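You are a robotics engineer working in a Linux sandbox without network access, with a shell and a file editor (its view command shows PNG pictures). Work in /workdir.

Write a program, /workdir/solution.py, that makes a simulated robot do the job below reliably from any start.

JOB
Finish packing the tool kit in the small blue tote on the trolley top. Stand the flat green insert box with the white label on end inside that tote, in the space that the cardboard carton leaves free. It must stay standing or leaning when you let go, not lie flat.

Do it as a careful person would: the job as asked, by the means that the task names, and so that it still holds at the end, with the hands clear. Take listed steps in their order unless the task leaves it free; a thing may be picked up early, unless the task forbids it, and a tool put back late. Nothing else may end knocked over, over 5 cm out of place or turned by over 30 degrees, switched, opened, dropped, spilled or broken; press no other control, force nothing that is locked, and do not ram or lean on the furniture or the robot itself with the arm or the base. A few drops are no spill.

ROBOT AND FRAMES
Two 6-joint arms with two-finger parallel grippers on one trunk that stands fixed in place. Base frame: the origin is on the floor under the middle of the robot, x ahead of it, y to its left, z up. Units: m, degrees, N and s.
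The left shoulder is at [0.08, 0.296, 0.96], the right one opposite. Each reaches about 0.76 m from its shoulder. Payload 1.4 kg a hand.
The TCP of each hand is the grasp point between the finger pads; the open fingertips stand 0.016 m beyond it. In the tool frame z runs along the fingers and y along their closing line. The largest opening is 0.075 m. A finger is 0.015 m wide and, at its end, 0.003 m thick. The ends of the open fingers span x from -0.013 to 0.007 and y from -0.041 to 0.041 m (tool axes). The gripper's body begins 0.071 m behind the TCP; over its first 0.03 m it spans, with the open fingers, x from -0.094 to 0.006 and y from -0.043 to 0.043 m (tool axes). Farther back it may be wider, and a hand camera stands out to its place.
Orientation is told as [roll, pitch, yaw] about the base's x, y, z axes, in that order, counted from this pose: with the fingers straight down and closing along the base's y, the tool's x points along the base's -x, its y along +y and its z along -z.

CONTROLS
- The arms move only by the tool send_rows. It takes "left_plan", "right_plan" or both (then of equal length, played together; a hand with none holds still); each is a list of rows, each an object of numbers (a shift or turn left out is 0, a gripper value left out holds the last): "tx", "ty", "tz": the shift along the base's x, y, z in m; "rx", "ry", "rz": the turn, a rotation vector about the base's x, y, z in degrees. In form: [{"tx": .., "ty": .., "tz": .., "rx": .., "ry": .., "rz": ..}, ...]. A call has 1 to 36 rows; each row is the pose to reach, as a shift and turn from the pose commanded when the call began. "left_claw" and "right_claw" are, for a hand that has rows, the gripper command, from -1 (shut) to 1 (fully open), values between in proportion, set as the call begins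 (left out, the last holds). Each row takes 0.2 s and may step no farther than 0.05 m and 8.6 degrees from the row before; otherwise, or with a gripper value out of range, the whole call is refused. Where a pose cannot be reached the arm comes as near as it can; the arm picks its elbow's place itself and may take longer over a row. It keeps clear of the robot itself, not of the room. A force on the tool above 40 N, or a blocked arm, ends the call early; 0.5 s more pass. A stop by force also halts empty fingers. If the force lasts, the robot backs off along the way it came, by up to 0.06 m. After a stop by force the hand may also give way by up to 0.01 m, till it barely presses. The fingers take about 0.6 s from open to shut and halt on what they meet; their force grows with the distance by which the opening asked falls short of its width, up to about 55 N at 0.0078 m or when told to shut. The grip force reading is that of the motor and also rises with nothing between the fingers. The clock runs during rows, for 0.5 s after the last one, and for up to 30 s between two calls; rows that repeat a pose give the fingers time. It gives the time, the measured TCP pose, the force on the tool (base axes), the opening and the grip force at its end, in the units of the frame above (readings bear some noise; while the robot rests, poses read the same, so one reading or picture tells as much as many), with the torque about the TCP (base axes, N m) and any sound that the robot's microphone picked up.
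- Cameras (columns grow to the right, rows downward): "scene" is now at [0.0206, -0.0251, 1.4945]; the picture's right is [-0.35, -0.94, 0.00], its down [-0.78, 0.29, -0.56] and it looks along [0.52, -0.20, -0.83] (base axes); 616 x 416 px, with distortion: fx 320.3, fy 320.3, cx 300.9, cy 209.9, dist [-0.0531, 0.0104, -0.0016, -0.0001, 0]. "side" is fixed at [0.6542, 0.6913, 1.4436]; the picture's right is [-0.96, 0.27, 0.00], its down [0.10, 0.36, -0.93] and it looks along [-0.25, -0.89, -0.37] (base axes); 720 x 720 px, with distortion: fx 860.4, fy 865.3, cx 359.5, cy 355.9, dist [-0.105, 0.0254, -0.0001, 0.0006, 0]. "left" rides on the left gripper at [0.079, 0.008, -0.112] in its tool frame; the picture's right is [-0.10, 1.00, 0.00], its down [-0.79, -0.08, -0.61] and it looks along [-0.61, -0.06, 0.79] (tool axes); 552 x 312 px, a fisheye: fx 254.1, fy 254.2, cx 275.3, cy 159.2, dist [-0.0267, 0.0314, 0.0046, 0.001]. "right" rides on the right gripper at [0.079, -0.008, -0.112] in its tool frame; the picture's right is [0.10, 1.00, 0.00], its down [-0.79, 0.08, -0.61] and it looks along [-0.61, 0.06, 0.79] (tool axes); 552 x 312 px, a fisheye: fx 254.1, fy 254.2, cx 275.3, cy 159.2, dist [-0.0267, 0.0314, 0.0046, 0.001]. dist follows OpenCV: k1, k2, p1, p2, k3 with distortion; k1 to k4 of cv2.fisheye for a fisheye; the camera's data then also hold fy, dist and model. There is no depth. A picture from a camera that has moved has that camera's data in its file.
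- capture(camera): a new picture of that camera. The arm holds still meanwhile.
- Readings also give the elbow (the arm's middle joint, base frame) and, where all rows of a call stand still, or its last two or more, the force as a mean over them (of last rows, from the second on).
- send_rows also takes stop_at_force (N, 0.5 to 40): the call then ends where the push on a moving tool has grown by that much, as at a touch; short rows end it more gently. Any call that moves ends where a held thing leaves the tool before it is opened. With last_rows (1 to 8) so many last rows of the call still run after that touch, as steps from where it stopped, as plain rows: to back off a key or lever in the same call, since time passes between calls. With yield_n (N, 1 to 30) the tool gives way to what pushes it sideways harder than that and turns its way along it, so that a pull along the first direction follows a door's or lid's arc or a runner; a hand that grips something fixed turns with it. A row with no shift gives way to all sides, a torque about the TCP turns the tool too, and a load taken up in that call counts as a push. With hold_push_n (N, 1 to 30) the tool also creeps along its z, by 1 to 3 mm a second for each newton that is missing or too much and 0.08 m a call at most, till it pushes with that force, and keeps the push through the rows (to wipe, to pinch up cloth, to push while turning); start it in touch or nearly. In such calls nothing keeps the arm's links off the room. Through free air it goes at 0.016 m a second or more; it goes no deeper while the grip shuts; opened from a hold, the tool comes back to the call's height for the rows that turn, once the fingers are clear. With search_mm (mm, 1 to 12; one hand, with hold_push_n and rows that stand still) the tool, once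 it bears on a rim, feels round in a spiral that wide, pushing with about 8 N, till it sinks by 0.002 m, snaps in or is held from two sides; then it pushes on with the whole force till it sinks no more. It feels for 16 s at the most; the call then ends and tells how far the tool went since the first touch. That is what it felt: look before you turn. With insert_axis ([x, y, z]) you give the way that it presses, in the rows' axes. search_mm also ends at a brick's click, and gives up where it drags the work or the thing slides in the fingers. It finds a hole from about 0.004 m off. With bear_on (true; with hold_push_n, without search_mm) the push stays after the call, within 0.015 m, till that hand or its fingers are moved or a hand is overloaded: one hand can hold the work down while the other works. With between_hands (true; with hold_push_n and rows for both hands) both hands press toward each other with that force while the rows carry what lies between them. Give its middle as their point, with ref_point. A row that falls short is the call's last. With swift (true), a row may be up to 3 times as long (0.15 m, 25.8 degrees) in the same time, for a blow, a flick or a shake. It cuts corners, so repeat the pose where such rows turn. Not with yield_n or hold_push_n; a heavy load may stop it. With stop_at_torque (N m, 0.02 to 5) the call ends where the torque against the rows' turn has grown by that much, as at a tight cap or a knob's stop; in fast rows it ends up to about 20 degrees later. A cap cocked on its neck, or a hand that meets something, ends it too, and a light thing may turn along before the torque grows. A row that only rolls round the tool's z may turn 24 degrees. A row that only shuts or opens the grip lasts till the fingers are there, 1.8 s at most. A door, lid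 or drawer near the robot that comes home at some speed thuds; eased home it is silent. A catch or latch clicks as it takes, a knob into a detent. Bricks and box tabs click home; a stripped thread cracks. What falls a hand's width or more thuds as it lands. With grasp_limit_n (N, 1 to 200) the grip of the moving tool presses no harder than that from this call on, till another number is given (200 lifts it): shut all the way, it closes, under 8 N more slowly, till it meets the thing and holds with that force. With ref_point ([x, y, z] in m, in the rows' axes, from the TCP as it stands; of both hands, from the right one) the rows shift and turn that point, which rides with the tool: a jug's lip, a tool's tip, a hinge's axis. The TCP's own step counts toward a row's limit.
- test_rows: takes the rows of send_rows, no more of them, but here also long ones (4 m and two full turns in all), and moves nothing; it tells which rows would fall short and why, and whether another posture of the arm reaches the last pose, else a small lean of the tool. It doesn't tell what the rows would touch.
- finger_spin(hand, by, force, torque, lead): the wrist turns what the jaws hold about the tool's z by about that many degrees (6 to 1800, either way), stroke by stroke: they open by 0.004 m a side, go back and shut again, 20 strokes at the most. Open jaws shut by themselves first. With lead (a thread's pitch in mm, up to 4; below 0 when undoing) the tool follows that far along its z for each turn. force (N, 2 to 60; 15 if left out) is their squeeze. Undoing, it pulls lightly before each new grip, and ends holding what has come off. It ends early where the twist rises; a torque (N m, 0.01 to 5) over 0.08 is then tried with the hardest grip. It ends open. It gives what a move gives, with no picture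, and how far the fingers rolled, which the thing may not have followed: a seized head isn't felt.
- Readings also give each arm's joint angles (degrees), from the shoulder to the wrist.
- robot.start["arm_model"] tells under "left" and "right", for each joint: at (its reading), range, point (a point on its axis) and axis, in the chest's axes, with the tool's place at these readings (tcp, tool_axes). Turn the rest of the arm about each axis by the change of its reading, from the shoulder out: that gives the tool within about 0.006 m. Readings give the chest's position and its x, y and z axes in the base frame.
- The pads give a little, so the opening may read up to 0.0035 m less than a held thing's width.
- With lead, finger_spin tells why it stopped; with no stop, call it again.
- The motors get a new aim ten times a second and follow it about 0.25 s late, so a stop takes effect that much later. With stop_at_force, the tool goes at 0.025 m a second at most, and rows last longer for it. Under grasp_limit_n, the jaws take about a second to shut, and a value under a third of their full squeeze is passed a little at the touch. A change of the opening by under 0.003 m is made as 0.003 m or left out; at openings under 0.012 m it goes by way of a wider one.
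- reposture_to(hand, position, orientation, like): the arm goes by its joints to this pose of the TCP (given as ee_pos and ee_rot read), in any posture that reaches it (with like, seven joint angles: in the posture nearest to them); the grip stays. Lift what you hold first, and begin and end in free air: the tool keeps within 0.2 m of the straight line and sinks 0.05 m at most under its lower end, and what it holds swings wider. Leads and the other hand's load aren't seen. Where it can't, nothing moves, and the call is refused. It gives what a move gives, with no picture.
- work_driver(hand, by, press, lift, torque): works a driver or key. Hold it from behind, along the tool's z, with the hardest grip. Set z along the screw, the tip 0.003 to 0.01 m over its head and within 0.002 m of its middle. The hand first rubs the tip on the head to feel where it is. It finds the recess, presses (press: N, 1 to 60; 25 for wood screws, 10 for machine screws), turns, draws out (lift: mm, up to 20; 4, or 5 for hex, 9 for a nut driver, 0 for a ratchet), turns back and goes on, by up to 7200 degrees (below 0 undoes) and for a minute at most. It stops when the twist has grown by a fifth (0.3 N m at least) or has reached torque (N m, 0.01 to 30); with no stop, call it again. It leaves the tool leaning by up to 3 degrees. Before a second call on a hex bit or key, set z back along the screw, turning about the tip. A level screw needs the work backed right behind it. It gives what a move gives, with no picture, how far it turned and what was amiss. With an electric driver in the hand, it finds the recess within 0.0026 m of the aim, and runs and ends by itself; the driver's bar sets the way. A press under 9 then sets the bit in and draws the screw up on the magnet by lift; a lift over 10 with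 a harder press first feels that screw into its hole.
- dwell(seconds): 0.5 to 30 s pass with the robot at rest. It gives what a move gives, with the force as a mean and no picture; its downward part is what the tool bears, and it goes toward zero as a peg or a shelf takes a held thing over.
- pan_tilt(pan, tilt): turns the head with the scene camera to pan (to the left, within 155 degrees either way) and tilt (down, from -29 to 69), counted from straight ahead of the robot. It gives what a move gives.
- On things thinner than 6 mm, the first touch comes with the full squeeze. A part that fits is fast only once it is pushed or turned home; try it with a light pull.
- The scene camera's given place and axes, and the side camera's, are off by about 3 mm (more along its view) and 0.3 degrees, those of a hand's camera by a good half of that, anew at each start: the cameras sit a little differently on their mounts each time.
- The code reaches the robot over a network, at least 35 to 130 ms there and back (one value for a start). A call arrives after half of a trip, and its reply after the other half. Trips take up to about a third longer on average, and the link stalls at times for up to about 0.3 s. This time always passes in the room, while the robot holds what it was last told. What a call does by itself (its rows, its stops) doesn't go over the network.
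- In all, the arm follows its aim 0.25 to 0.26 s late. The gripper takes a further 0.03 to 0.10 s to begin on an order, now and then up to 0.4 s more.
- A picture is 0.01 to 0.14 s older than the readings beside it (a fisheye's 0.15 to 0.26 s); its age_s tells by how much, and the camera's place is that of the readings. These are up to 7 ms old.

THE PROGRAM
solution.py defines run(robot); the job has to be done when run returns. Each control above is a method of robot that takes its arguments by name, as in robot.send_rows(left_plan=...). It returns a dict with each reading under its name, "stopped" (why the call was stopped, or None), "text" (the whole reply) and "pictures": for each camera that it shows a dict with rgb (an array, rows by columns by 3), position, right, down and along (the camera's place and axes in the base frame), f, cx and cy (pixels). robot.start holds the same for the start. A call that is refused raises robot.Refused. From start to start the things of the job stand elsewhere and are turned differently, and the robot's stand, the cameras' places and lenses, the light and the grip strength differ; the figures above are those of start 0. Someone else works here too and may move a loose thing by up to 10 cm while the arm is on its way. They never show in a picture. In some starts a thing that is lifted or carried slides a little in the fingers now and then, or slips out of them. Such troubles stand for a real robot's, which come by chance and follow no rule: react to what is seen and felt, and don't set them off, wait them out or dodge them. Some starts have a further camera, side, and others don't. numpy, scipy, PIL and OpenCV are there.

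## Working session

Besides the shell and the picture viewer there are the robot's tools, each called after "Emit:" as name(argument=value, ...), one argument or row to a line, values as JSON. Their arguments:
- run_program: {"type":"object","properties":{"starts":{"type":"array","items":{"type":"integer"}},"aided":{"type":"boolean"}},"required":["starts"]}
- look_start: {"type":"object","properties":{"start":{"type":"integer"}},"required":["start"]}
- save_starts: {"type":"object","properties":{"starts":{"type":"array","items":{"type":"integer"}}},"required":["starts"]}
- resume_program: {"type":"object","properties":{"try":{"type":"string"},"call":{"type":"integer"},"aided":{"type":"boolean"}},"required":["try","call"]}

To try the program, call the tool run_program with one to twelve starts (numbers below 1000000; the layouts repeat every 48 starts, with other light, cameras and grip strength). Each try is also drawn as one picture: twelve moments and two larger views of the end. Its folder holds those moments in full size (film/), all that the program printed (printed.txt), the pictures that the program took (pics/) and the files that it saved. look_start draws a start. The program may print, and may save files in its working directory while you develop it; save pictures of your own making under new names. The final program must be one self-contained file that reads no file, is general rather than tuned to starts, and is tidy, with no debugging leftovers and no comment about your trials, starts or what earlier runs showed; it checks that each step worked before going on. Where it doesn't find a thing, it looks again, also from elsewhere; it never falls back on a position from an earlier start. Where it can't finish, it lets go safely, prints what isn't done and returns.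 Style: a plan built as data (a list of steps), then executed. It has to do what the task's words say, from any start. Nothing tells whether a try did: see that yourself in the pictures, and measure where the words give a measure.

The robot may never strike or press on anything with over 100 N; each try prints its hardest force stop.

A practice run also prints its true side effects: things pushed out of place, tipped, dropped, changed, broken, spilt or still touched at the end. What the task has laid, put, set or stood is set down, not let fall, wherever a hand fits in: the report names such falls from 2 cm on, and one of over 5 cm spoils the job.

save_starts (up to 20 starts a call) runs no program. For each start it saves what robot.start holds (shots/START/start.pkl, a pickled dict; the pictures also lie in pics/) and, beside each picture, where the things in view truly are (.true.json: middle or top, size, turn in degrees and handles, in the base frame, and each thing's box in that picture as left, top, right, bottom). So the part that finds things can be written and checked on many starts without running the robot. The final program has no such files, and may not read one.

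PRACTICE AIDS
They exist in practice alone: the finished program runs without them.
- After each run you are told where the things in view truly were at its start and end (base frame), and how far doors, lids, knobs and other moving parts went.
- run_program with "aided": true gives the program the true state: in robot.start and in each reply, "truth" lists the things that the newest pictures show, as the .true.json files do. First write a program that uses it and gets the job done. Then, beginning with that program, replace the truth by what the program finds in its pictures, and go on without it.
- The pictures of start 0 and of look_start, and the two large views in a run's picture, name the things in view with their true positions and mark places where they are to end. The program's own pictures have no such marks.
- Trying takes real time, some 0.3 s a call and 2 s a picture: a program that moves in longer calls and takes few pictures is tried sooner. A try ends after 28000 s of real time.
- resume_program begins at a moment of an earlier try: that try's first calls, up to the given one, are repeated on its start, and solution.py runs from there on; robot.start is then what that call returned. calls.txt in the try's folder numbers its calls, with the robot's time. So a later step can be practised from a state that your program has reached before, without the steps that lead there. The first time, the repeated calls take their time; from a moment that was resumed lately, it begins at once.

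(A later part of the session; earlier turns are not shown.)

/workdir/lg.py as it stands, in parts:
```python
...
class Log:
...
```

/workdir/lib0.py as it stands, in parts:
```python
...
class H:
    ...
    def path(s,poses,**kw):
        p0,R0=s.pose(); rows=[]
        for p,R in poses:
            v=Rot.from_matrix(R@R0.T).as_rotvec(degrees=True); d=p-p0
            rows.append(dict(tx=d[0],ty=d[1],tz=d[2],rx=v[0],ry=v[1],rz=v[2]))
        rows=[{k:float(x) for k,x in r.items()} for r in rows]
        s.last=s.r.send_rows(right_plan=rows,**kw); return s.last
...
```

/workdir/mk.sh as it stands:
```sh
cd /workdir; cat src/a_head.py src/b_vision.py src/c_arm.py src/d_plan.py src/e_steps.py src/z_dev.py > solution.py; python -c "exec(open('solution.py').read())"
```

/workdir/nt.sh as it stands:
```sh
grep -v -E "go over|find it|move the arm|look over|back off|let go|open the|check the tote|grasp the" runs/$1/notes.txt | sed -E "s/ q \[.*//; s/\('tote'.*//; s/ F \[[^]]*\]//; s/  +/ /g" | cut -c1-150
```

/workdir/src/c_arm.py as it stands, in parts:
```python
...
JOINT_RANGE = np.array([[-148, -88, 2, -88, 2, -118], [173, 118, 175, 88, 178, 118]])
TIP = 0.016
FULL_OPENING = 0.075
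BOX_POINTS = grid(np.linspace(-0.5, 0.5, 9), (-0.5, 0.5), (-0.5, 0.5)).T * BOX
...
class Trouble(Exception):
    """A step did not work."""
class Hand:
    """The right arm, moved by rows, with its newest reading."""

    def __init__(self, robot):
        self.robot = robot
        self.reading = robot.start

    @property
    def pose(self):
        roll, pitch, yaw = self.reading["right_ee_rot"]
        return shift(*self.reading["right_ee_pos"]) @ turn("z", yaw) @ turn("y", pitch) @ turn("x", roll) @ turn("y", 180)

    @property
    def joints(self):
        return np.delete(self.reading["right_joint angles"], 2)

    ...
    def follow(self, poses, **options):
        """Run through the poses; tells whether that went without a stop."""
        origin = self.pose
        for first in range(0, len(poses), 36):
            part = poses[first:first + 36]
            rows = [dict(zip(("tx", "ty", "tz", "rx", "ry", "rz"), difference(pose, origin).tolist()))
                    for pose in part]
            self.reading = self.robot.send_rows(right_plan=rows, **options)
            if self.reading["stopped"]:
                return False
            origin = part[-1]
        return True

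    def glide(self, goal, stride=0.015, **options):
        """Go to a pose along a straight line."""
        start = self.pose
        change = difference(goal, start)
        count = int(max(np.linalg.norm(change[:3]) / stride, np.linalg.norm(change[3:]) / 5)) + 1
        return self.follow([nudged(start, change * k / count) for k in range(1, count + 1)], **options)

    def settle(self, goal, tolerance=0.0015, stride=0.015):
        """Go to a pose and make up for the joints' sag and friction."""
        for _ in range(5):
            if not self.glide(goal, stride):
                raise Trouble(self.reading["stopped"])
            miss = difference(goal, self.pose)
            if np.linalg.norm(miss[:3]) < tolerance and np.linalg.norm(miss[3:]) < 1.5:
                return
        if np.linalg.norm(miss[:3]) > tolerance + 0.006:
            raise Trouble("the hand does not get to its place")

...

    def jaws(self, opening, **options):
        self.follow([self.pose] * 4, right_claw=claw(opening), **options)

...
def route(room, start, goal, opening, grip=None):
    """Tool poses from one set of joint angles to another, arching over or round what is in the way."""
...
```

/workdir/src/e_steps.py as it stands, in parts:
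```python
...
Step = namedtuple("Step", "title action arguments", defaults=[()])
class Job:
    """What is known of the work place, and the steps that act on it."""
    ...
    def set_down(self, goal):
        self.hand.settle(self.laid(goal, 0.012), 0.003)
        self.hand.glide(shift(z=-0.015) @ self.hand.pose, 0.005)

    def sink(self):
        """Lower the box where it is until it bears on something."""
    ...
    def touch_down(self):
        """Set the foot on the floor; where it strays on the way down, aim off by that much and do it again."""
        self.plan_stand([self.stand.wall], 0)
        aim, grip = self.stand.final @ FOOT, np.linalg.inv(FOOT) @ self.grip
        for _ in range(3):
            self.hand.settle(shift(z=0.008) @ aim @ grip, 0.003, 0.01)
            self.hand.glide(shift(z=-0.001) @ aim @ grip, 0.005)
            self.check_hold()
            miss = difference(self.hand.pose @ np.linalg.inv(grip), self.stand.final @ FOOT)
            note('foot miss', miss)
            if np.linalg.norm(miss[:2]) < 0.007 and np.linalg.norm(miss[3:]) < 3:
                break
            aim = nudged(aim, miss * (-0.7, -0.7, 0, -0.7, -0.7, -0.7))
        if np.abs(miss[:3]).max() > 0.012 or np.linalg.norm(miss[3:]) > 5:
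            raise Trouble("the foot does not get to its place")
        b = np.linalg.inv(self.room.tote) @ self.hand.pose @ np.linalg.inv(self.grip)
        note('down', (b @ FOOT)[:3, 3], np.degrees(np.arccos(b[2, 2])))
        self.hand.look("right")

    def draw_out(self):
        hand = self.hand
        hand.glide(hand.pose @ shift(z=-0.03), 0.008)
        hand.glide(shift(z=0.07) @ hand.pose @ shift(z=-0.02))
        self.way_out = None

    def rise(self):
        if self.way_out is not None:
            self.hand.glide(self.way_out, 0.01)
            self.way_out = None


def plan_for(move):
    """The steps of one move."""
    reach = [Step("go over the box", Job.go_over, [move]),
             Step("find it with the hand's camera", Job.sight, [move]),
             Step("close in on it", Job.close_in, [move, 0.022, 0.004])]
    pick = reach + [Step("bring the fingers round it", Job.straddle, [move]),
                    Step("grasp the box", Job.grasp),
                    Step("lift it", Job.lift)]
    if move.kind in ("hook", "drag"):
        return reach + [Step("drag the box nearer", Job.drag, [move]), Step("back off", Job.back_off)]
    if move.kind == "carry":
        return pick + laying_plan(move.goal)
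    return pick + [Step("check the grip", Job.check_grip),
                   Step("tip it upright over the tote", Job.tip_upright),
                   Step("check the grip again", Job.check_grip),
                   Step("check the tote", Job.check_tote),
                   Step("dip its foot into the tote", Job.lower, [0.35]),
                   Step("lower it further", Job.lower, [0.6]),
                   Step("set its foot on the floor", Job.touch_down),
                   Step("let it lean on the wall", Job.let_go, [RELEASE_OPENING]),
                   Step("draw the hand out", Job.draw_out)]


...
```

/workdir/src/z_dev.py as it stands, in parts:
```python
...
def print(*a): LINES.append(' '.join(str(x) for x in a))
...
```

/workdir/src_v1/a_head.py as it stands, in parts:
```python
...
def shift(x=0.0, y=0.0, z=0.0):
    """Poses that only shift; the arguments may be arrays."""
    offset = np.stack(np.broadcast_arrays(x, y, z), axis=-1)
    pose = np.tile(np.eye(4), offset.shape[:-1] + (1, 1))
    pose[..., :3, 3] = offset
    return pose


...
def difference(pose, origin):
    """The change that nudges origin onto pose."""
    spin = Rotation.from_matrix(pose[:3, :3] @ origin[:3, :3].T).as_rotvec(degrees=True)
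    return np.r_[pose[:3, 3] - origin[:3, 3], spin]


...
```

```bash
cd /workdir && python - <<'E'
from lg import *
L=Log('019_start97')
for n in (199,200,201):
    nm,kw,o=L.L[n-1]
    print(n,nm,len(kw['right_plan']),{k:round(v,3) for k,v in kw['right_plan'][0].items()},{k:round(v,3) for k,v in kw['right_plan'][-1].items()})
    print(o['text'][:900]); print(o['stopped'])
E
```

```text
199 send_rows 4 {'tx': -0.006, 'ty': 0.0, 'tz': 0.005, 'rx': 0.0, 'ry': 0.0, 'rz': 0.0} {'tx': -0.022, 'ty': 0.001, 'tz': 0.02, 'rx': 0.0, 'ry': 0.0, 'rz': 0.0}
t: 265.6
left_ee_pos: [0.3117, 0.2994, 1.0327]
left_ee_rot: [-0.5, -1.6, -0.1]
left_ft_force: [-0.3, -0.2, 1.0]
left_ft_torque: [0.0, -0.01, 0.02]
left_gripper_width: 0.0749
left_grasp_force: 0.1
left_joint angles: [-0.2, 4.7, 0.0, 87.3, 86.3, 89.5, -0.3]
left_elbow: [0.1021, 0.3, 1.2229]
right_ee_pos: [0.5293, -0.0258, 1.0211]
right_ee_rot: [1.6, -47.4, -3.5]
right_ft_force: [0.8, -0.8, -2.0]
right_ft_torque: [0.01, -0.02, 0.1]
right_gripper_width: 0.0536
right_grasp_force: 0.0
right_joint angles: [36.2, 34.6, 0.0, 59.0, 45.7, 116.6, 28.9]
right_elbow: [0.197, -0.1999, 1.1771]
right joints allow a turn about the tool's z of: [90.0, -150.0]
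chest position: [0.0001, -0.0, 0.9599]
chest axes: [[1.0, 0.0, 0.0], [0.0, 1.0, 0.0], [0.0, 0.0, 1.0]]
head pan, tilt: [-15.1, 48.0]
None
200 send_rows 6 {'tx': -0.002, 'ty': 0.0, 'tz': 0.014, 'rx': 0.0, 'ry': 0.0, 'rz': 0.0} {'tx': -0.015, 'ty': 0.0, 'tz': 0.084, 'rx': 0.0, 'ry': 0.0, 'rz': 0.0}
t: 267.4
left_ee_pos: [0.3117, 0.2994, 1.0327]
left_ee_rot: [-0.5, -1.6, -0.1]
left_ft_force: [-0.1, -0.5, -0.1]
left_ft_torque: [-0.01, 0.03, 0.03]
left_gripper_width: 0.0749
left_grasp_force: 0.0
left_joint angles: [-0.2, 4.8, 0.0, 87.3, 86.3, 89.5, -0.3]
left_elbow: [0.1021, 0.3, 1.2229]
right_ee_pos: [0.5104, -0.0291, 1.112]
right_ee_rot: [2.3, -48.2, -4.1]
right_ft_force: [-2.8, -2.3, -0.5]
right_ft_torque: [0.03, -0.01, 0.09]
right_gripper_width: 0.0536
right_grasp_force: 0.1
right_joint angles: [37.3, 45.7, 0.0, 16.7, 76.3, 117.6, 29.8]
right_elbow: [0.226, -0.1731, 1.1441]
right joints allow a turn about the tool's z of: [90.0, 0.0]
chest position: [0.0001, -0.0, 0.9599]
chest axes: [[1.0, 0.0, 0.0], [0.0, 1.0, 0.0], [0.0, 0.0, 1.0]]
head pan, tilt: [-15.1, 48.0]
None
201 send_rows 17 {'tx': -0.001, 'ty': -0.016, 'tz': 0.009, 'rx': -0.103, 'ry': 0.256, 'rz': -0.216} {'tx': -0.234, 'ty': -0.294, 'tz': 0.071, 'rx': -1.513, 'ry': 0.334, 'rz': -3.612}
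t: 268.1
left_ee_pos: [0.3117, 0.2993, 1.0327]
left_ee_rot: [-0.5, -1.6, -0.1]
left_ft_force: [-0.3, 0.2, -0.4]
left_ft_torque: [0.04, 0.02, -0.02]
left_gripper_width: 0.0749
left_grasp_force: 0.1
left_joint angles: [-0.2, 4.7, 0.0, 87.3, 86.3, 89.5, -0.3]
left_elbow: [0.1021, 0.3, 1.2229]
right_ee_pos: [0.5105, -0.0292, 1.1123]
right_ee_rot: [2.3, -48.3, -4.2]
right_ft_force: [-1.5, -1.0, -0.3]
right_ft_torque: [0.06, -0.08, 0.06]
right_gripper_width: 0.0536
right_grasp_force: 0.1
right_joint angles: [37.3, 45.7, 0.0, 16.6, 76.3, 117.6, 29.8]
right_elbow: [0.226, -0.1731, 1.1441]
right hand out of reach, approached as far as the arm can: row 1 (row 1: the arm can't take that pose from this posture; short by 0.019 m and 1.0 degrees)
right joints allow a turn about the tool's z of: [90.0, 0.0]
chest position: [0.0001, -0.0, 0.9599]
chest axes: [[1.0, 0.0, 0.0], [0.0, 1.0, 0.0], [0.0, 0.0,
None
```

```bash
cd /workdir && cat > t22.py <<'E'
from lg import *
import glob,os,re
for run in sorted(glob.glob('runs/01[6-9]_*')):
    run=os.path.basename(run); L=Log(run); txt=open(f'runs/{run}/notes.txt').read().splitlines()
    steps=[(int(l.split()[0]),l.split(':')[0]) for l in txt if re.match(r'\d+ .*: t ',l)]
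    for n,(nm,kw,o) in enumerate(L.L,1):
        t=o.get('text','')
        ls=[l for l in t.splitlines() if 'out of reach' in l or 'short' in l]
        if ls:
            st=next((s for k,s in steps if k>=n),None)
            print(run,n,st,len(kw['right_plan']),ls[0][55:200],o['right_joint angles'])
E
python t22.py; python - <<'E'
from lg import *
import glob,os,re
el=[]
for run in sorted(glob.glob('runs/01[6-9]_*')):
    run=os.path.basename(run); txt=open(f'runs/{run}/notes.txt').read()
    for m in re.finditer(r'draw the hand out.* q \[(.*)\]',txt): el.append(float(m[1].split()[2]))
print(sorted(el))
E
```

```text
016_start53 48 48 draw the hand out 6 an: row 6 (row 6: the arm can't take that pose from this posture; short by 0.004 m and 0.0 degrees) [40.0, 51.3, 0.0, 16.2, 61.4, 122.5, 26.1]
016_start54 68 68 draw the hand out 6 an: row 5 (row 5: the arm can't take that pose from this posture; short by 0.014 m and 0.0 degrees) [38.4, 53.2, 0.0, 16.4, 63.3, 119.2, 21.1]
016_start59 100 100 draw the hand out 6 an: row 6 (row 6: the arm can't take that pose from this posture; short by 0.016 m and 0.0 degrees) [40.4, 50.0, 0.0, 16.9, 72.3, 118.4, 28.8]
017_start61 49 49 draw the hand out 6 an: row 5 (row 5: the arm can't take that pose from this posture; short by 0.013 m and 0.0 degrees) [31.6, 49.4, 0.0, 19.4, 66.0, 110.7, 20.7]
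017_start67 56 56 draw the hand out 6 an: row 4 (row 4: the arm can't take that pose from this posture; short by 0.011 m and 0.0 degrees) [27.2, 53.7, 0.0, 16.8, 61.3, 110.3, 17.7]
018_start146 53 53 draw the hand out 6 an: row 6 (row 6: the arm is stretched; short by 0.008 m and 0.0 degrees) [32.4, 55.8, 0.0, 16.6, 58.4, 115.5, 20.3]
018_start9 72 72 draw the hand out 6 an: row 6 (row 6: the arm is stretched; short by 0.008 m and 0.0 degrees) [39.9, 51.3, 0.0, 16.6, 60.2, 122.1, 25.9]
019_start101 95 95 draw the hand out 6 an: row 5 (row 5: the arm can't take that pose from this posture; short by 0.008 m and 0.0 degrees) [40.0, 51.8, 0.0, 18.5, 60.7, 123.3, 28.4]
019_start110 64 64 draw the hand out 6 an: row 5 (row 5: the arm can't take that pose from this posture; short by 0.011 m and 0.0 degrees) [38.6, 51.3, 0.0, 18.8, 60.0, 118.3, 29.9]
019_start161 73 73 draw the hand out 6 an: row 5 (row 5: the arm can't take that pose from this posture; short by 0.014 m and 0.0 degrees) [37.2, 52.2, 0.0, 17.0, 63.0, 118.7, 26.4]
019_start97 201 201 move the arm out of the view 17 an: row 1 (row 1: the arm can't take that pose from this posture; short by 0.019 m and 1.0 degrees) [37.3, 45.7, 0.0, 16.6, 76.3, 117.6, 29.8]
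[16.2, 16.3, 16.4, 16.6, 16.6, 16.7, 16.8, 16.9, 17.0, 18.5, 18.8, 19.4, 19.9, 20.8, 27.3, 28.5, 29.4, 30.1, 30.2, 31.0, 31.1, 31.1, 31.5, 35.1, 37.1, 37.5, 40.3, 44.1, 44.9, 46.6, 47.5, 48.3, 49.9, 55.2, 56.1, 59.2, 60.8, 62.2, 68.4, 69.5, 81.6]
```

```bash
cd /workdir && cat > t23.py <<'E'
from lg import *
import glob,os,re,collections
D=collections.defaultdict(list); EL=collections.defaultdict(list)
for run in sorted(glob.glob('runs/01[6-9]_*')):
    run=os.path.basename(run); L=Log(run); txt=open(f'runs/{run}/notes.txt').read().splitlines()
    steps=[(int(l.split()[0]),l.split(':')[0].split(' ',1)[1]) for l in txt if re.match(r'\d+ .*: t ',l)]
    prev=L.start
    for n,(nm,kw,o) in enumerate(L.L,1):
        if nm=='send_rows':
            st=next((s for k,s in steps if k>=n),None)
            r=kw['right_plan'][-1]; d=np.array([r['tx'],r['ty'],r['tz']])
            if not o['stopped'] and 'short' not in o['text']:
                D[st].append(np.linalg.norm(np.array(o['right_ee_pos'])-prev['right_ee_pos']-d))
            EL[st].append(o['right_joint angles'][3])
            prev=o
for k,v in D.items(): print(str(k).ljust(36),len(v),'miss median %.3f max %.3f'%(np.median(v),max(v)),'elbow min',np.sort(EL[k])[:4])
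print([k for k in L.L[3][2].keys()])
L=Log('019_start97'); print([k for k in L.L[200][2].keys()])
E
python t23.py
```

```text
move the arm out of the view         207 miss median 0.005 max 0.016 elbow min [16.6 81.  81.  81.2]
go over the box                      137 miss median 0.006 max 0.012 elbow min [33.7 36.8 41.6 51.8]
close in on it                       186 miss median 0.003 max 0.013 elbow min [34.9 35.1 39.4 41. ]
bring the fingers round it           443 miss median 0.002 max 0.013 elbow min [50.7 51.8 52.  53.3]
grasp the box                        98 miss median 0.001 max 0.010 elbow min [51.6 54.4 55.  55.4]
lift it                              196 miss median 0.008 max 0.027 elbow min [49.6 49.9 50.  50.2]
carry the box to a free place        40 miss median 0.006 max 0.014 elbow min [81.8 82.7 83.9 84.3]
set it down                          95 miss median 0.003 max 0.013 elbow min [83.7 85.7 85.8 86.1]
let go                               40 miss median 0.001 max 0.009 elbow min [86.9 87.7 88.  88.2]
back off                             121 miss median 0.008 max 0.034 elbow min [20.  32.8 33.6 35.2]
tip it upright over the tote         42 miss median 0.007 max 0.012 elbow min [42.  43.1 43.3 43.5]
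dip its foot into the tote           52 miss median 0.004 max 0.014 elbow min [45.1 48.9 49.5 49.8]
lower it further                     47 miss median 0.003 max 0.014 elbow min [42.1 46.5 47.1 47.2]
set its foot on the floor            126 miss median 0.003 max 0.016 elbow min [21.3 24.6 24.8 24.8]
let it lean on the wall              41 miss median 0.001 max 0.033 elbow min [30.9 36.4 38.7 38.8]
draw the hand out                    72 miss median 0.009 max 0.024 elbow min [16.2 16.3 16.4 16.6]
open the fingers                     19 miss median 0.000 max 0.012 elbow min [81.3 81.3 82.2 82.3]
find the box and a move for it       1 miss median 0.007 max 0.007 elbow min [85.8]
drag the box nearer                  113 miss median 0.005 max 0.015 elbow min [38.7 44.7 45.  45.3]
rise out of the tote                 1 miss median 0.000 max 0.000 elbow min [47.2]
['stopped', 'text', 't', 'left_ee_pos', 'left_ee_rot', 'left_ft_force', 'left_ft_torque', 'left_gripper_width', 'left_grasp_force', 'left_joint angles', 'left_elbow', 'right_ee_pos', 'right_ee_rot', 'right_ft_force', 'right_ft_torque', 'right_gripper_width', 'right_grasp_force', 'right_joint angles', 'right_elbow', "right joints allow a turn about the tool's z of", 'chest position', 'chest axes', 'head pan, tilt', 'truth', 'pictures']
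['stopped', 'text', 't', 'left_ee_pos', 'left_ee_rot', 'left_ft_force', 'left_ft_torque', 'left_gripper_width', 'left_grasp_force', 'left_joint angles', 'left_elbow', 'right_ee_pos', 'right_ee_rot', 'right_ft_force', 'right_ft_torque', 'right_gripper_width', 'right_grasp_force', 'right_joint angles', 'right_elbow', 'right hand out of reach, approached as far as the arm can', "right joints allow a turn about the tool's z of", 'chest position', 'chest axes', 'head pan, tilt', 'truth', 'pictures']
```

```bash
cd /workdir && cat >> t23.py <<'E'
print()
for run in sorted(glob.glob('runs/01[6-9]_*')):
    run=os.path.basename(run); L=Log(run); txt=open(f'runs/{run}/notes.txt').read().splitlines()
    steps=[(int(l.split()[0]),l.split(':')[0].split(' ',1)[1]) for l in txt if re.match(r'\d+ .*: t ',l)]
    prev=L.start
    for n,(nm,kw,o) in enumerate(L.L,1):
        if nm=='send_rows':
            st=next((s for k,s in steps if k>=n),None)
            r=kw['right_plan'][-1]; d=np.array([r['tx'],r['ty'],r['tz']])
            m=np.array(o['right_ee_pos'])-prev['right_ee_pos']-d
            if not o['stopped'] and 'short' not in o['text'] and (np.linalg.norm(m)>0.017 or (o['right_joint angles'][3]<32 and 'draw' not in st)):
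                print(run,n,st,'asked',d,'miss',m,'elbow',o['right_joint angles'][3],o['right_ee_pos'])
            prev=o
E
python t23.py | tail -n +24
```

```text
016_start48 38 lift it asked [0.    0.    0.021] miss [-0.0169  0.0009 -0.0145] elbow 109.5 [0.38, -0.2863, 0.9269]
016_start50 77 lift it asked [0.    0.    0.021] miss [ 0.0036  0.0027 -0.0197] elbow 90.8 [0.4569, -0.3324, 0.9145]
016_start50 93 draw the hand out asked [-0.027  -0.0003  0.0131] miss [-0.0013 -0.0028 -0.0174] elbow 53.3 [0.6242, 0.0062, 0.9831]
016_start51 38 lift it asked [0.    0.    0.021] miss [-0.0021  0.0062 -0.0195] elbow 113.1 [0.3699, -0.2359, 0.9165]
016_start52 29 lift it asked [0.    0.    0.021] miss [-0.0037  0.0007 -0.0199] elbow 83.2 [0.4775, -0.3654, 0.9185]
016_start52 30 lift it asked [ 0.0037 -0.0007  0.0199] miss [-0.0128  0.0016 -0.0167] elbow 82.4 [0.4684, -0.3645, 0.9217]
016_start52 64 lift it asked [0.    0.008 0.021] miss [-0.0006 -0.0061 -0.0196] elbow 121.6 [0.3505, -0.3567, 0.9193]
016_start52 65 lift it asked [0.0006 0.0061 0.0196] miss [-0.0108 -0.0066 -0.0181] elbow 121.0 [0.3403, -0.3572, 0.9208]
016_start52 66 lift it asked [0.0108 0.0066 0.0181] miss [-0.0205  0.0015 -0.0146] elbow 120.7 [0.3306, -0.3491, 0.9243]
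016_start54 17 lift it asked [0.    0.    0.021] miss [-0.008  -0.001  -0.0188] elbow 59.8 [0.6105, -0.2473, 0.9223]
016_start56 18 lift it asked [0.    0.    0.021] miss [-0.0069  0.0012 -0.0189] elbow 51.0 [0.6343, -0.3637, 0.9111]
016_start56 25 back off asked [-0.0015 -0.0143  0.0479] miss [-0.011   0.0032 -0.0148] elbow 105.8 [0.4073, -0.2972, 0.9492]
016_start57 16 lift it asked [0.    0.    0.021] miss [-0.0117  0.0029 -0.0172] elbow 68.3 [0.5998, -0.3516, 0.9275]
016_start57 49 lift it asked [0.    0.    0.021] miss [-0.0007  0.     -0.0192] elbow 102.1 [0.417, -0.2885, 0.9134]
016_start57 50 lift it asked [0.0007 0.     0.0192] miss [-0.0121 -0.0006 -0.0166] elbow 101.3 [0.4056, -0.2891, 0.916]
016_start57 51 lift it asked [0.0121 0.0006 0.0166] miss [-0.02   -0.0015 -0.0134] elbow 100.6 [0.3977, -0.29, 0.9192]
017_start107 13 back off asked [-0.0069 -0.0133  0.0477] miss [-0.015  -0.0067 -0.0263] elbow 78.4 [0.4983, -0.2302, 0.9458]
017_start50 49 lift it asked [0.    0.    0.021] miss [ 0.0038  0.0169 -0.0202] elbow 90.6 [0.4551, -0.3099, 0.9141]
017_start50 50 lift it asked [-0.0038 -0.0169  0.0202] miss [ 0.0003  0.0151 -0.0176] elbow 89.6 [0.4516, -0.3117, 0.9167]
017_start50 114 draw the hand out asked [-0.0171  0.0001  0.0803] miss [-0.0024 -0.0023  0.0234] elbow 16.3 [0.6034, -0.0081, 1.0941]
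017_start63 67 draw the hand out asked [-0.0181 -0.0002  0.0785] miss [-0.0021 -0.0004  0.0182] elbow 27.3 [0.5924, 0.013, 1.1175]
017_start65 56 back off asked [-0.0135  0.0069  0.0476] miss [-0.0112 -0.0073 -0.0193] elbow 81.7 [0.5808, -0.2645, 0.9502]
017_start65 98 back off asked [-0.013   0.0042  0.0481] miss [-0.0131 -0.0052 -0.0175] elbow 101.1 [0.5109, -0.2811, 0.9426]
017_start65 112 back off asked [-0.0131  0.0041  0.0481] miss [-0.0112 -0.0055 -0.0163] elbow 95.2 [0.5243, -0.2819, 0.9447]
017_start65 124 back off asked [-0.013   0.0043  0.0481] miss [-0.0083 -0.0039 -0.0144] elbow 98.9 [0.5217, -0.2759, 0.9462]
017_start65 138 back off asked [-0.013   0.0041  0.0481] miss [-0.009  -0.0047 -0.0155] elbow 92.9 [0.5322, -0.2801, 0.946]
017_start65 162 back off asked [-0.0127  0.0045  0.0481] miss [-0.0084 -0.0035 -0.0144] elbow 96.0 [0.5332, -0.2776, 0.9461]
017_start65 187 back off asked [-0.0135  0.0014  0.0481] miss [-0.0097 -0.0027 -0.0146] elbow 100.0 [0.5315, -0.2799, 0.9452]
017_start67 41 set its foot on the floor asked [ 0.0124 -0.0005 -0.0431] miss [0.0026 0.0008 0.0027] elbow 24.6 [0.6421, -0.0657, 1.0063]
017_start67 42 set its foot on the floor asked [-0.0026 -0.0008 -0.0027] miss [ 0.0023  0.0007 -0.0053] elbow 26.9 [0.6418, -0.0658, 0.9983]
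017_start67 43 set its foot on the floor asked [-0.0023 -0.0007  0.0053] miss [ 0.0003 -0.0002 -0.005 ] elbow 27.6 [0.6398, -0.0667, 0.9986]
017_start67 44 set its foot on the floor asked [-0.0003  0.0002  0.005 ] miss [-0.0028 -0.0017  0.0068] elbow 24.8 [0.6367, -0.0682, 1.0104]
017_start67 45 set its foot on the floor asked [ 0.0028  0.0017 -0.0068] miss [-0.0015 -0.0011  0.002 ] elbow 24.8 [0.638, -0.0676, 1.0056]
017_start67 47 set its foot on the floor asked [-0.0074 -0.0045  0.0056] miss [-0.0022 -0.0002 -0.0052] elbow 26.9 [0.6342, -0.0686, 0.9983]
017_start67 48 set its foot on the floor asked [0.0022 0.0002 0.0052] miss [ 0.0008  0.0003 -0.0061] elbow 25.1 [0.6372, -0.0681, 0.9974]
017_start67 49 set its foot on the floor asked [-0.0008 -0.0003  0.0061] miss [-0.001  -0.0004  0.0046] elbow 21.3 [0.6354, -0.0688, 1.0081]
017_start67 50 set its foot on the floor asked [ 0.001   0.0004 -0.0046] miss [-0.     -0.0005 -0.0058] elbow 27.7 [0.6364, -0.0689, 0.9977]
017_start67 51 set its foot on the floor asked [0.     0.0005 0.0058] miss [-0.001  -0.0007 -0.    ] elbow 26.0 [0.6354, -0.0691, 1.0035]
017_start67 54 let it lean on the wall asked [0. 0. 0.] miss [-0.0001 -0.002   0.0044] elbow 30.9 [0.6381, -0.0677, 1.0015]
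017_start98 49 lift it asked [0.    0.    0.021] miss [ 0.0008  0.0013 -0.0203] elbow 91.0 [0.4513, -0.3336, 0.9132]
017_start98 50 lift it asked [-0.0008 -0.0013  0.0203] miss [ 0.0024  0.0063 -0.0196] elbow 89.6 [0.4529, -0.3286, 0.9139]
017_start98 51 lift it asked [-0.0024 -0.0063  0.0196] miss [-0.0008  0.0119 -0.0168] elbow 88.7 [0.4497, -0.323, 0.9167]
018_start104 12 back off asked [-0.0147 -0.0042  0.0476] miss [-0.0001  0.0044 -0.0174] elbow 42.9 [0.6135, -0.3741, 0.9531]
018_start113 12 back off asked [-0.0114 -0.0081  0.048 ] miss [-0.0107 -0.0045 -0.0207] elbow 79.3 [0.6, -0.2504, 0.9441]
018_start146 33 lift it asked [0.    0.    0.021] miss [ 0.001   0.0063 -0.0171] elbow 90.5 [0.4519, -0.3277, 0.918]
018_start146 47 set its foot on the floor asked [-0.0126 -0.0052 -0.0013] miss [0.0019 0.0006 0.001 ] elbow 29.1 [0.6445, -0.0209, 0.9946]
018_start146 51 let it lean on the wall asked [0. 0. 0.] miss [-0.0091 -0.0033 -0.0315] elbow 36.4 [0.6385, -0.0243, 0.9612]
018_start155 16 back off asked [-0.0144 -0.0042  0.0477] miss [-0.0139 -0.003  -0.0307] elbow 102.7 [0.4703, -0.1913, 0.9287]
018_start155 50 lift it asked [0.    0.    0.021] miss [-0.0107 -0.0021 -0.0188] elbow 98.4 [0.5096, -0.2127, 0.9099]
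018_start155 51 lift it asked [0.0107 0.0021 0.0188] miss [-0.0114 -0.0035 -0.0175] elbow 98.0 [0.5089, -0.2141, 0.9112]
018_start155 58 back off asked [-0.0033 -0.014   0.0479] miss [-0.0111  0.0029 -0.0205] elbow 100.3 [0.4121, -0.2659, 0.9427]
018_start65 13 back off asked [-0.0132  0.0071  0.0477] miss [-0.0113 -0.0045 -0.0172] elbow 84.6 [0.5816, -0.2651, 0.9452]
018_start65 27 back off asked [-0.0135  0.0069  0.0476] miss [-0.0087 -0.006  -0.016 ] elbow 81.5 [0.5823, -0.2661, 0.9541]
018_start65 39 back off asked [-0.011  -0.0084  0.048 ] miss [-0.014   0.0036 -0.0205] elbow 98.0 [0.5432, -0.257, 0.9404]
018_start9 22 lift it asked [0.    0.    0.021] miss [-0.0069  0.0009 -0.0164] elbow 66.8 [0.608, -0.3522, 0.9282]
018_start9 55 lift it asked [0.    0.    0.021] miss [-0.0014  0.0003 -0.0191] elbow 104.6 [0.4138, -0.2932, 0.9139]
018_start9 56 lift it asked [ 0.0014 -0.0003  0.0191] miss [-0.0065  0.     -0.0174] elbow 103.2 [0.4087, -0.2935, 0.9156]
018_start9 57 lift it asked [0.0065 0.     0.0174] miss [-0.0153  0.0002 -0.0152] elbow 103.1 [0.3999, -0.2933, 0.9178]
019_start101 28 back off asked [-0.0124  0.0034  0.0483] miss [-0.0102  0.0006 -0.0166] elbow 97.0 [0.5458, -0.3057, 0.9559]
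019_start103 32 back off asked [-0.0071  0.0126  0.0479] miss [-0.0013 -0.0027 -0.0168] elbow 84.8 [0.4585, -0.2278, 0.9472]
019_start108 16 lift it asked [0.    0.    0.021] miss [-0.0067 -0.0002 -0.0159] elbow 58.3 [0.5873, -0.2199, 0.9209]
019_start110 48 lift it asked [0.    0.    0.021] miss [-0.0125  0.0043 -0.0184] elbow 105.0 [0.4024, -0.2844, 0.9187]
019_start161 13 back off asked [-0.0118 -0.0082  0.0479] miss [ 0.0008  0.0045 -0.003 ] elbow 20.0 [0.666, -0.1809, 0.9805]
019_start97 15 lift it asked [-0.008  0.     0.021] miss [-0.0022 -0.0005 -0.0199] elbow 52.4 [0.6004, -0.2609, 0.9183]
019_start97 159 lift it asked [0.    0.    0.021] miss [ 0.0079  0.0012 -0.019 ] elbow 87.4 [0.412, -0.2344, 0.9147]
019_start99 57 lift it asked [0.    0.    0.021] miss [ 0.0005  0.0004 -0.0175] elbow 114.3 [0.3648, -0.2393, 0.9142]
019_start99 58 lift it asked [-0.0005 -0.0004  0.0175] miss [-0.0003  0.0057 -0.0168] elbow 113.0 [0.364, -0.234, 0.9149]
019_start99 59 lift it asked [ 0.0003 -0.0057  0.0168] miss [-0.0034  0.0125 -0.0158] elbow 112.1 [0.3609, -0.2272, 0.9159]
```

```bash
cd /workdir && cat > t24.py <<'E'
from lg import *
import glob,os,re,collections
def trace(run):
    L=Log(run); txt=open(f'runs/{run}/notes.txt').read().splitlines()
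    steps=[(int(l.split()[0]),l.split(':')[0].split(' ',1)[1]) for l in txt if re.match(r'\d+ .*: t ',l)]
    cmd=np.array(L.start['right_ee_pos'],float); out=[]
    for n,(nm,kw,o) in enumerate(L.L,1):
        if nm=='send_rows':
            st=next((s for k,s in steps if k>=n),None)
            r=kw['right_plan'][-1]; cmd=cmd+np.array([r['tx'],r['ty'],r['tz']])
            if o['stopped'] or 'short' in o['text']: cmd=np.array(o['right_ee_pos'],float)
            out.append((n,st,cmd-o['right_ee_pos'],np.array(o['right_ft_force']),np.array(o['right_ee_pos'])))
    return out
if __name__=='__main__':
    if len(sys.argv)>1:
        for n,st,d,F,p in trace(sys.argv[1]): print(n,str(st)[:22].ljust(22),'cmd-meas',np.round(d*1e3),'F',F,'p',p)
    else:
        for run in sorted(glob.glob('runs/01[89]_*')):
            run=os.path.basename(run); T=trace(run)
            print(run.ljust(14),' '.join('%.0f/%.0f'%(1e3*d[2],F[2]) for n,st,d,F,p in T if st=='grasp the box'),'| foot',' '.join('%.0f/%.0f'%(1e3*a[2][2],a[3][2]) for a,b in zip(T,T[1:]) if b[1]=='let it lean on the wall'),'| maxF %.0f'%max(np.linalg.norm(t[3]) for t in T))
E
python t24.py; python t24.py 019_start99 | sed -n 25,62p
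```

```text
018_start104   -12/3 -8/5 | foot 0/1 | maxF 13
018_start113   2/0 -2/1 | foot -4/5 | maxF 15
018_start146   -5/0 -18/8 | foot -39/6 | maxF 15
018_start155   -26/6 -9/5 | foot -3/2 | maxF 14
018_start65    -8/3 -1/0 | foot -1/2 | maxF 10
018_start9     -17/1 -49/21 | foot 2/-4 | maxF 22
019_start100   -5/2 -5/2 | foot -1/1 | maxF 9
019_start101   -3/1 -3/-1 0/-1 | foot -1/5 | maxF 16
019_start103   -2/1 -3/-0 | foot -2/-1 | maxF 11
019_start105   -2/2 -7/1 -5/2 -6/2 -3/0 | foot -1/0 | maxF 15
019_start106   -3/2 | foot 1/3 | maxF 15
019_start108   -15/2 -6/4 | foot -2/0 | maxF 13
019_start109   -8/1 -8/2 -3/1 | foot -1/4 | maxF 11
019_start110   -13/6 -24/10 | foot -2/5 | maxF 15
019_start161   -7/3 -3/1 | foot -1/3 | maxF 15
019_start96    -0/-0 -4/1 | foot 0/-2 | maxF 13
019_start97    -15/4 -7/0 -2/0 -4/2 -2/0 -3/3 -4/2 -30/13 -9/5 | foot -3/2 | maxF 15
019_start99    -9/2 -55/28 | foot -5/1 | maxF 30
40 bring the fingers roun cmd-meas [ -3.   6. -18.] F [0.1 1.7 9. ] p [ 0.3735 -0.2332  0.916 ]
41 bring the fingers roun cmd-meas [ -4.   7. -22.] F [ 0.6  1.9 12.4] p [ 0.3733 -0.2331  0.9158]
42 bring the fingers roun cmd-meas [ -5.   9. -26.] F [ 0.6  1.6 13.1] p [ 0.3732 -0.233   0.9157]
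44 bring the fingers roun cmd-meas [ -6.  10. -30.] F [-2.8  4.2 13.2] p [ 0.3732 -0.2332  0.9152]
45 bring the fingers roun cmd-meas [ -7.  11. -33.] F [-0.6  4.7 16. ] p [ 0.3733 -0.2339  0.9151]
46 bring the fingers roun cmd-meas [ -8.  12. -37.] F [-3.4  1.8 18.2] p [ 0.3733 -0.2339  0.915 ]
47 bring the fingers roun cmd-meas [ -9.  13. -40.] F [-5.7 -0.8 19.1] p [ 0.3734 -0.2338  0.9147]
48 bring the fingers roun cmd-meas [-10.  14. -43.] F [-2.   1.7 21.7] p [ 0.3733 -0.2337  0.9148]
50 bring the fingers roun cmd-meas [-12.  16. -47.] F [-2.4  2.9 22.4] p [ 0.3733 -0.2336  0.9147]
51 bring the fingers roun cmd-meas [-13.  17. -50.] F [-3.3  2.7 26.1] p [ 0.3732 -0.2335  0.9144]
52 bring the fingers roun cmd-meas [-13.  18. -53.] F [-2.   2.8 26.7] p [ 0.3726 -0.2336  0.914 ]
53 bring the fingers roun cmd-meas [-14.  19. -55.] F [-3.2  2.3 26.3] p [ 0.3729 -0.2336  0.9133]
54 bring the fingers roun cmd-meas [-15.  21. -57.] F [-2.9  6.3 28.8] p [ 0.3723 -0.2342  0.9122]
56 grasp the box          cmd-meas [ -7.  26. -55.] F [-5.4  0.5 27.5] p [ 0.3643 -0.2397  0.9107]
57 lift it                cmd-meas [ -7.  26. -38.] F [-4.1 -1.1 16. ] p [ 0.3648 -0.2393  0.9142]
58 lift it                cmd-meas [ -7.  20. -21.] F [-3.7 -4.8  6. ] p [ 0.364  -0.234   0.9149]
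59 lift it                cmd-meas [-3.  8. -5.] F [-1.  -0.7  1.7] p [ 0.3609 -0.2272  0.9159]
60 lift it                cmd-meas [2. 0. 6.] F [-1.7 -2.1 -2.8] p [ 0.3585 -0.2325  0.9207]
61 lift it                cmd-meas [3. 0. 7.] F [-2.6 -1.6 -1.9] p [ 0.3633 -0.2396  0.9307]
63 tip it upright over th cmd-meas [ 2.  3. -1.] F [-4.3 -2.9 -1.1] p [0.4937 0.0051 1.1151]
66 dip its foot into the  cmd-meas [ 2. -1. 12.] F [7.6 8.8 3.4] p [0.5167 0.012  1.0536]
67 dip its foot into the  cmd-meas [ 1. -2. 12.] F [6.5 6.9 2.6] p [0.5173 0.0084 1.0648]
69 lower it further       cmd-meas [3. 1. 5.] F [-4.  -2.1 -1.6] p [0.5272 0.0021 1.0473]
70 lower it further       cmd-meas [ 3.  1. -4.] F [ 0.3 -0.7  1.9] p [0.5294 0.0045 1.0486]
71 lower it further       cmd-meas [ 2.  1. -2.] F [-0.6 -1.2 -0.1] p [0.53   0.0056 1.0382]
73 set its foot on the fl cmd-meas [ 4.  1. -3.] F [-2.7 -0.9  1.8] p [0.5449 0.0062 0.996 ]
74 set its foot on the fl cmd-meas [ 3.  0. -5.] F [-0.4  0.6  1.3] p [0.5469 0.0073 0.9869]
76 let it lean on the wal cmd-meas [ 3.  0. -4.] F [-1.7 -1.2  1.3] p [0.5469 0.0073 0.9866]
77 draw the hand out      cmd-meas [-3. -1.  4.] F [5.2 3.9 0.9] p [0.527  0.0087 0.9944]
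78 draw the hand out      cmd-meas [-1. -0.  8.] F [ 0.7 -1.9 -2.4] p [0.5082 0.0079 1.0706]
79 move the arm out of th cmd-meas [-1.  0. -2.] F [1.  2.3 3.4] p [ 0.2771 -0.3233  1.1932]
```

```bash
cd /workdir && python t24.py 018_start146 | tail -22; sh nt.sh 018_start146 | tail -16; python - <<'E'
from t24 import *
D=collections.defaultdict(list)
for run in sorted(glob.glob('runs/01[6-9]_*')):
    for n,st,d,F,p in trace(os.path.basename(run)): D[st].append(d*1e3)
for k,v in D.items():
    v=np.array(v); print(str(k).ljust(34),len(v),'z',np.round(np.percentile(v[:,2],[0,2,10,50,90,100])),'xy max',np.round(np.percentile(np.hypot(v[:,0],v[:,1]),[50,90,100])))
E
```

```text
26 bring the fingers roun cmd-meas [-1.  2. -7.] F [ 2.  -0.2  5.3] p [ 0.4562 -0.3332  0.9148]
27 bring the fingers roun cmd-meas [ -1.   3. -10.] F [2.9 0.5 5.4] p [ 0.4561 -0.3334  0.9149]
28 bring the fingers roun cmd-meas [ -1.   4. -13.] F [5.  2.2 6.8] p [ 0.456  -0.3334  0.9147]
29 bring the fingers roun cmd-meas [ -2.   5. -16.] F [-5.9 -1.5  4.5] p [ 0.4563 -0.3326  0.9146]
30 bring the fingers roun cmd-meas [ -2.   7. -18.] F [-7.2 -1.3  5.1] p [ 0.4563 -0.3337  0.9145]
32 grasp the box          cmd-meas [  3.   7. -18.] F [-1.1 -0.4  7.9] p [ 0.4509 -0.334   0.9141]
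33 lift it                cmd-meas [ 2.  1. -0.] F [-4.4 -1.2 -1.3] p [ 0.4519 -0.3277  0.918 ]
34 lift it                cmd-meas [ 2. -2.  7.] F [-1.   0.5 -2.8] p [ 0.4505 -0.3308  0.9276]
35 lift it                cmd-meas [ 3. -1. 11.] F [ 0.4 -0.1 -2.6] p [ 0.4502 -0.335   0.9312]
37 tip it upright over th cmd-meas [2. 4. 1.] F [-1.4 -1.4  0.8] p [ 0.6141 -0.0016  1.1204]
40 dip its foot into the  cmd-meas [ 4. -1.  3.] F [-8.4 -6.5 -4. ] p [ 0.6234 -0.0067  1.0715]
42 lower it further       cmd-meas [ 3. -1. -1.] F [-12.7  -6.3  -5.4] p [ 0.6329 -0.0168  1.0357]
44 set its foot on the fl cmd-meas [ 3.  0. -2.] F [-5.4 -1.6 -1.3] p [ 0.6481 -0.0205  0.9954]
45 set its foot on the fl cmd-meas [  0.  -0. -13.] F [-6.9 -3.7 -0.9] p [ 0.6507 -0.0188  0.9951]
46 set its foot on the fl cmd-meas [ -4.  -3. -22.] F [4.8 3.4 5.1] p [ 0.6552 -0.0163  0.9949]
47 set its foot on the fl cmd-meas [ -6.  -3. -23.] F [0.2 0.3 2.6] p [ 0.6445 -0.0209  0.9946]
48 set its foot on the fl cmd-meas [-10.  -5. -32.] F [-9.3 -4.7  0.2] p [ 0.6463 -0.0202  0.9933]
49 set its foot on the fl cmd-meas [-11.  -4. -39.] F [3.7 3.5 6. ] p [ 0.6476 -0.021   0.9927]
51 let it lean on the wal cmd-meas [-2. -0. -8.] F [-2.8 -1.  -1. ] p [ 0.6385 -0.0243  0.9612]
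52 draw the hand out      cmd-meas [-2. -0.  7.] F [7.4 5.2 1.1] p [ 0.6145 -0.024   0.9644]
53 draw the hand out      cmd-meas [0. 0. 0.] F [-1.6 -1.8  0.4] p [ 0.5984 -0.0262  1.0579]
54 move the arm out of th cmd-meas [-1. -1. 10.] F [2.1 1.9 3.5] p [ 0.2779 -0.3215  1.1736]
 41 stand 270.0 0.008 [ 0.02 -0.036] 74.5
 [43 right] ('box', [0.629, -0.012, 1.0], 4.0, 82, [0.952, 1.049]) 
 43 held 0.976 [ 0.0002 -0.0004 0. 0.1211 -1.057 0.0164] [0.0409 0.0007 0.0125] 0.838
 43 tote 0.87 [-0.0011 0.0027 0.0024 0.3915 -0.2052 -0.244 ]
43 lower it further: t 59.7 [0.6329, -0.0168, 1.0357] [1.7, -64.5, -1.6] w 0.0395 16.3
 43 stand 270.0 0.006 [ 0.015 -0.036] 74.5
 46 foot miss [ 0.0119 0.0055 0.0085 1.4927 -2.834 -0.4447]
 49 foot miss [ 0.0001 -0.0023 0.0066 -0.4179 -0.1927 -0.0567]
 49 down [ 0.0128 -0.0358 0.0117] 74.699
 [50 right] ('box', [0.64, -0.017, 0.953], 0.0, 75, [0.905, 1.001]) 
50 set its foot on the floor: t 67.3 [0.6476, -0.021, 0.9927] [2.0, -58.0, -2.2] w 0.0393 19.9
51 let it lean on the wall: t 68.9 [0.6385, -0.0243, 0.9612] [-1.8, -53.4, 1.3] w 0.0543 0.0
53 draw the hand out: t 72.0 [0.5984, -0.0262, 1.0579] [-0.1, -53.9, 0.4] w 0.0543 0.0
 [56 scene] ('box', [0.644, -0.017, 0.952], 0.0, 70, [0.905, 1.0]) 
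56 find the box and a move for it: t 76.5 [0.2779, -0.3215, 1.1736] [-1.6, -47.1, -4.9] w 0.0543 0.0
The job is done.
move the arm out of the view       208 z [-5. -3. -2.  2.  5. 10.] xy max [2. 3. 5.]
go over the box                    137 z [-7. -6. -5. -3. -2.  0.] xy max [2. 5. 7.]
close in on it                     186 z [-10.  -9.  -8.  -4.   1.   8.] xy max [2. 3. 6.]
bring the fingers round it         443 z [-57. -47. -30.  -8.  -2.   8.] xy max [ 3. 14. 32.]
grasp the box                      98 z [-55. -49. -24.  -5.  -2.   2.] xy max [ 2. 16. 33.]
lift it                            196 z [-38. -27.  -3.   6.   9.  16.] xy max [ 3.  5. 31.]
carry the box to a free place      40 z [-3.  0.  3.  4.  6.  7.] xy max [2. 4. 5.]
set it down                        95 z [-14. -10.  -4.   1.   5.   8.] xy max [2. 4. 5.]
let go                             40 z [-13. -10.  -7.  -1.   2.   4.] xy max [1. 3. 9.]
back off                           121 z [-24. -16.  -5.   7.   9.  14.] xy max [ 2.  4. 12.]
tip it upright over the tote       42 z [-2. -2. -1.  1.  4.  5.] xy max [4. 5. 6.]
dip its foot into the tote         52 z [-4. -3. -2.  1. 14. 16.] xy max [3. 4. 5.]
lower it further                   47 z [-4. -4. -2.  1. 11. 16.] xy max [4. 5. 6.]
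set its foot on the floor          126 z [-39. -22.  -4.  -0.   6.  20.] xy max [ 3.  4. 12.]
let it lean on the wall            41 z [-9. -8. -4. -1.  2. 13.] xy max [2. 3. 4.]
draw the hand out                  82 z [-17.  -7.  -4.   5.   9.  10.] xy max [2. 4. 4.]
open the fingers                   36 z [-0. -0. -0.  0.  0.  8.] xy max [0. 1. 3.]
find the box and a move for it     1 z [-4. -4. -4. -4. -4. -4.] xy max [5. 5. 5.]
drag the box nearer                113 z [-21. -18. -16.  -8.  -3.   7.] xy max [ 4.  9. 18.]
rise out of the tote               1 z [2. 2. 2. 2. 2. 2.] xy max [3. 3. 3.]
```

```bash
cd /workdir && python - <<'E'
from t24 import *
D=collections.defaultdict(list)
for run in sorted(glob.glob('runs/01[6-9]_*')):
    ref=0
    for n,st,d,F,p in trace(os.path.basename(run)):
        if st in ('move the arm out of the view','go over the box','tip it upright over the tote'): ref=d[2]
        D[st].append((ref-d[2])*1e3)
for k,v in D.items():
    print(str(k).ljust(34),len(v),'push',np.round(np.percentile(v,[0,10,50,75,90,98,100])))
E
```

```text
move the arm out of the view       208 push [0. 0. 0. 0. 0. 0. 0.]
go over the box                    137 push [0. 0. 0. 0. 0. 0. 0.]
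close in on it                     186 push [-14.  -4.   1.   4.   6.   7.   9.]
bring the fingers round it         443 push [-11.  -1.   5.  14.  28.  44.  53.]
grasp the box                      98 push [-6. -2.  2.  7. 21. 45. 52.]
lift it                            196 push [-20. -12.  -9.  -4.  -0.  24.  34.]
carry the box to a free place      40 push [-12.  -9.  -7.  -6.  -5.  -1.   5.]
set it down                        95 push [-13.  -9.  -4.  -2.   2.   7.   9.]
let go                             40 push [-7. -5. -2. -0.  5.  8.  9.]
back off                           121 push [-17. -13.  -9.  -7.   2.  10.  18.]
tip it upright over the tote       42 push [0. 0. 0. 0. 0. 0. 0.]
dip its foot into the tote         52 push [-15. -13.  -0.   3.   5.   6.   6.]
lower it further                   47 push [-14. -10.  -0.   3.   4.   7.   7.]
set its foot on the floor          126 push [-17.  -5.   2.   4.   6.  23.  40.]
let it lean on the wall            41 push [-11.  -2.   4.   5.   6.   8.   8.]
draw the hand out                  82 push [-10.  -8.  -3.   3.   6.   9.  18.]
open the fingers                   36 push [-10.  -6.  -3.  -3.  -2.  -1.  -1.]
find the box and a move for it     1 push [3. 3. 3. 3. 3. 3. 3.]
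drag the box nearer                113 push [-8. -1.  6.  8. 14. 17. 19.]
rise out of the tote               1 push [-0. -0. -0. -0. -0. -0. -0.]
```

```bash
cd /workdir && cp -r src src_v2 && python - <<'E'
import re
p='src/c_arm.py'; s=open(p).read()
s=s.replace('''    """The right arm, moved by rows, with its newest reading."""

    def __init__(self, robot):
        self.robot = robot
        self.reading = robot.start
''','''    """The right arm, moved by rows, with its newest reading and how far its command lies below the tool."""

    def __init__(self, robot):
        self.robot = robot
        self.reading = robot.start
        self.push = 0.0
''')
s=s.replace('''            if self.reading["stopped"]:
                return False
            origin = part[-1]
        return True
''','''            if self.reading["stopped"]:
                self.push = 0.0
                return False
            origin = part[-1]
        self.push += (self.pose - origin)[2, 3]
        return True
''')
a=s.index('    def settle(self'); b=s.index('    def jaws(self')
s=s[:a]+'''    def ease_off(self):
        """Lighten the push on whatever the tool has come down on; tells whether it bears on something."""
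        bears = self.push > FREE_PUSH
        if bears:
            self.glide(shift(z=self.push - LIGHT_PUSH) @ self.pose)
        return bears

    def settle(self, goal, tolerance=0.0015, stride=0.015):
        """Go to a pose and make up for the joints' sag and friction, but go no lower than a touch."""
        aim = goal
        for _ in range(5):
            if not self.glide(aim, stride):
                raise Trouble(self.reading["stopped"])
            if self.ease_off():
                aim = shift(z=(self.pose - aim)[2, 3]) @ aim
            miss = difference(aim, self.pose)
            if np.linalg.norm(miss[:3]) < tolerance and np.linalg.norm(miss[3:]) < 1.5:
                break
        if np.linalg.norm((goal - self.pose)[:3, 3]) > tolerance + 0.006:
            raise Trouble("the hand does not get to its place")

    def travel(self, room, joints, grip=None, **options):
        """Go to a set of joint angles, clear of what stands in the room; a stretched arm first draws in."""
        start = self.joints + max(0, LEAST_ELBOW - self.joints[2]) * np.array([0, -0.5, 1, -0.5, 0, 0])
        poses = route(room, start, joints, self.opening, grip)
        if not self.follow(poses, **options):
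            raise Trouble(self.reading["stopped"])
        self.push = 0.0
        if np.linalg.norm((poses[-1] - self.pose)[:3, 3]) > 0.04:
            raise Trouble("the arm does not get to its place")

'''+s[b:]
s=s.replace('''TIP = 0.016
''','''LEAST_ELBOW = 32
FREE_PUSH, LIGHT_PUSH = 0.012, 0.005
TIP = 0.016
''')
open(p,'w').write(s)
p='src/e_steps.py'; s=open(p).read()
s=s.replace('''        self.hand.glide(shift(z=-0.015) @ self.hand.pose, 0.005)
''','''        self.hand.glide(shift(z=-0.015) @ self.hand.pose, 0.005)
        self.hand.ease_off()
''')
s=s.replace('''            self.hand.glide(shift(z=-0.001) @ aim @ grip, 0.005)
''','''            self.hand.glide(shift(z=-0.001) @ aim @ grip, 0.005)
            self.hand.ease_off()
''')
s=s.replace('''    def draw_out(self):
        hand = self.hand
        hand.glide(hand.pose @ shift(z=-0.03), 0.008)
        hand.glide(shift(z=0.07) @ hand.pose @ shift(z=-0.02))
        self.way_out = None

    def rise(self):
        if self.way_out is not None:
            self.hand.glide(self.way_out, 0.01)
            self.way_out = None
''','''    def draw_back(self):
        self.hand.glide(self.hand.pose @ shift(z=-0.035), 0.008)

    def rise(self):
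        """Leave the tote the way the hand came in."""
        if self.way_out is not None:
            self.hand.glide(self.way_out, 0.01)
            self.way_out = None
''')
s=s.replace('''                   Step("draw the hand out", Job.draw_out)]''','''                   Step("draw the fingers back", Job.draw_back),
                   Step("rise out of the tote", Job.rise)]''')
open(p,'w').write(s)
E
sh mk.sh && echo ok
```

```text
ok
```

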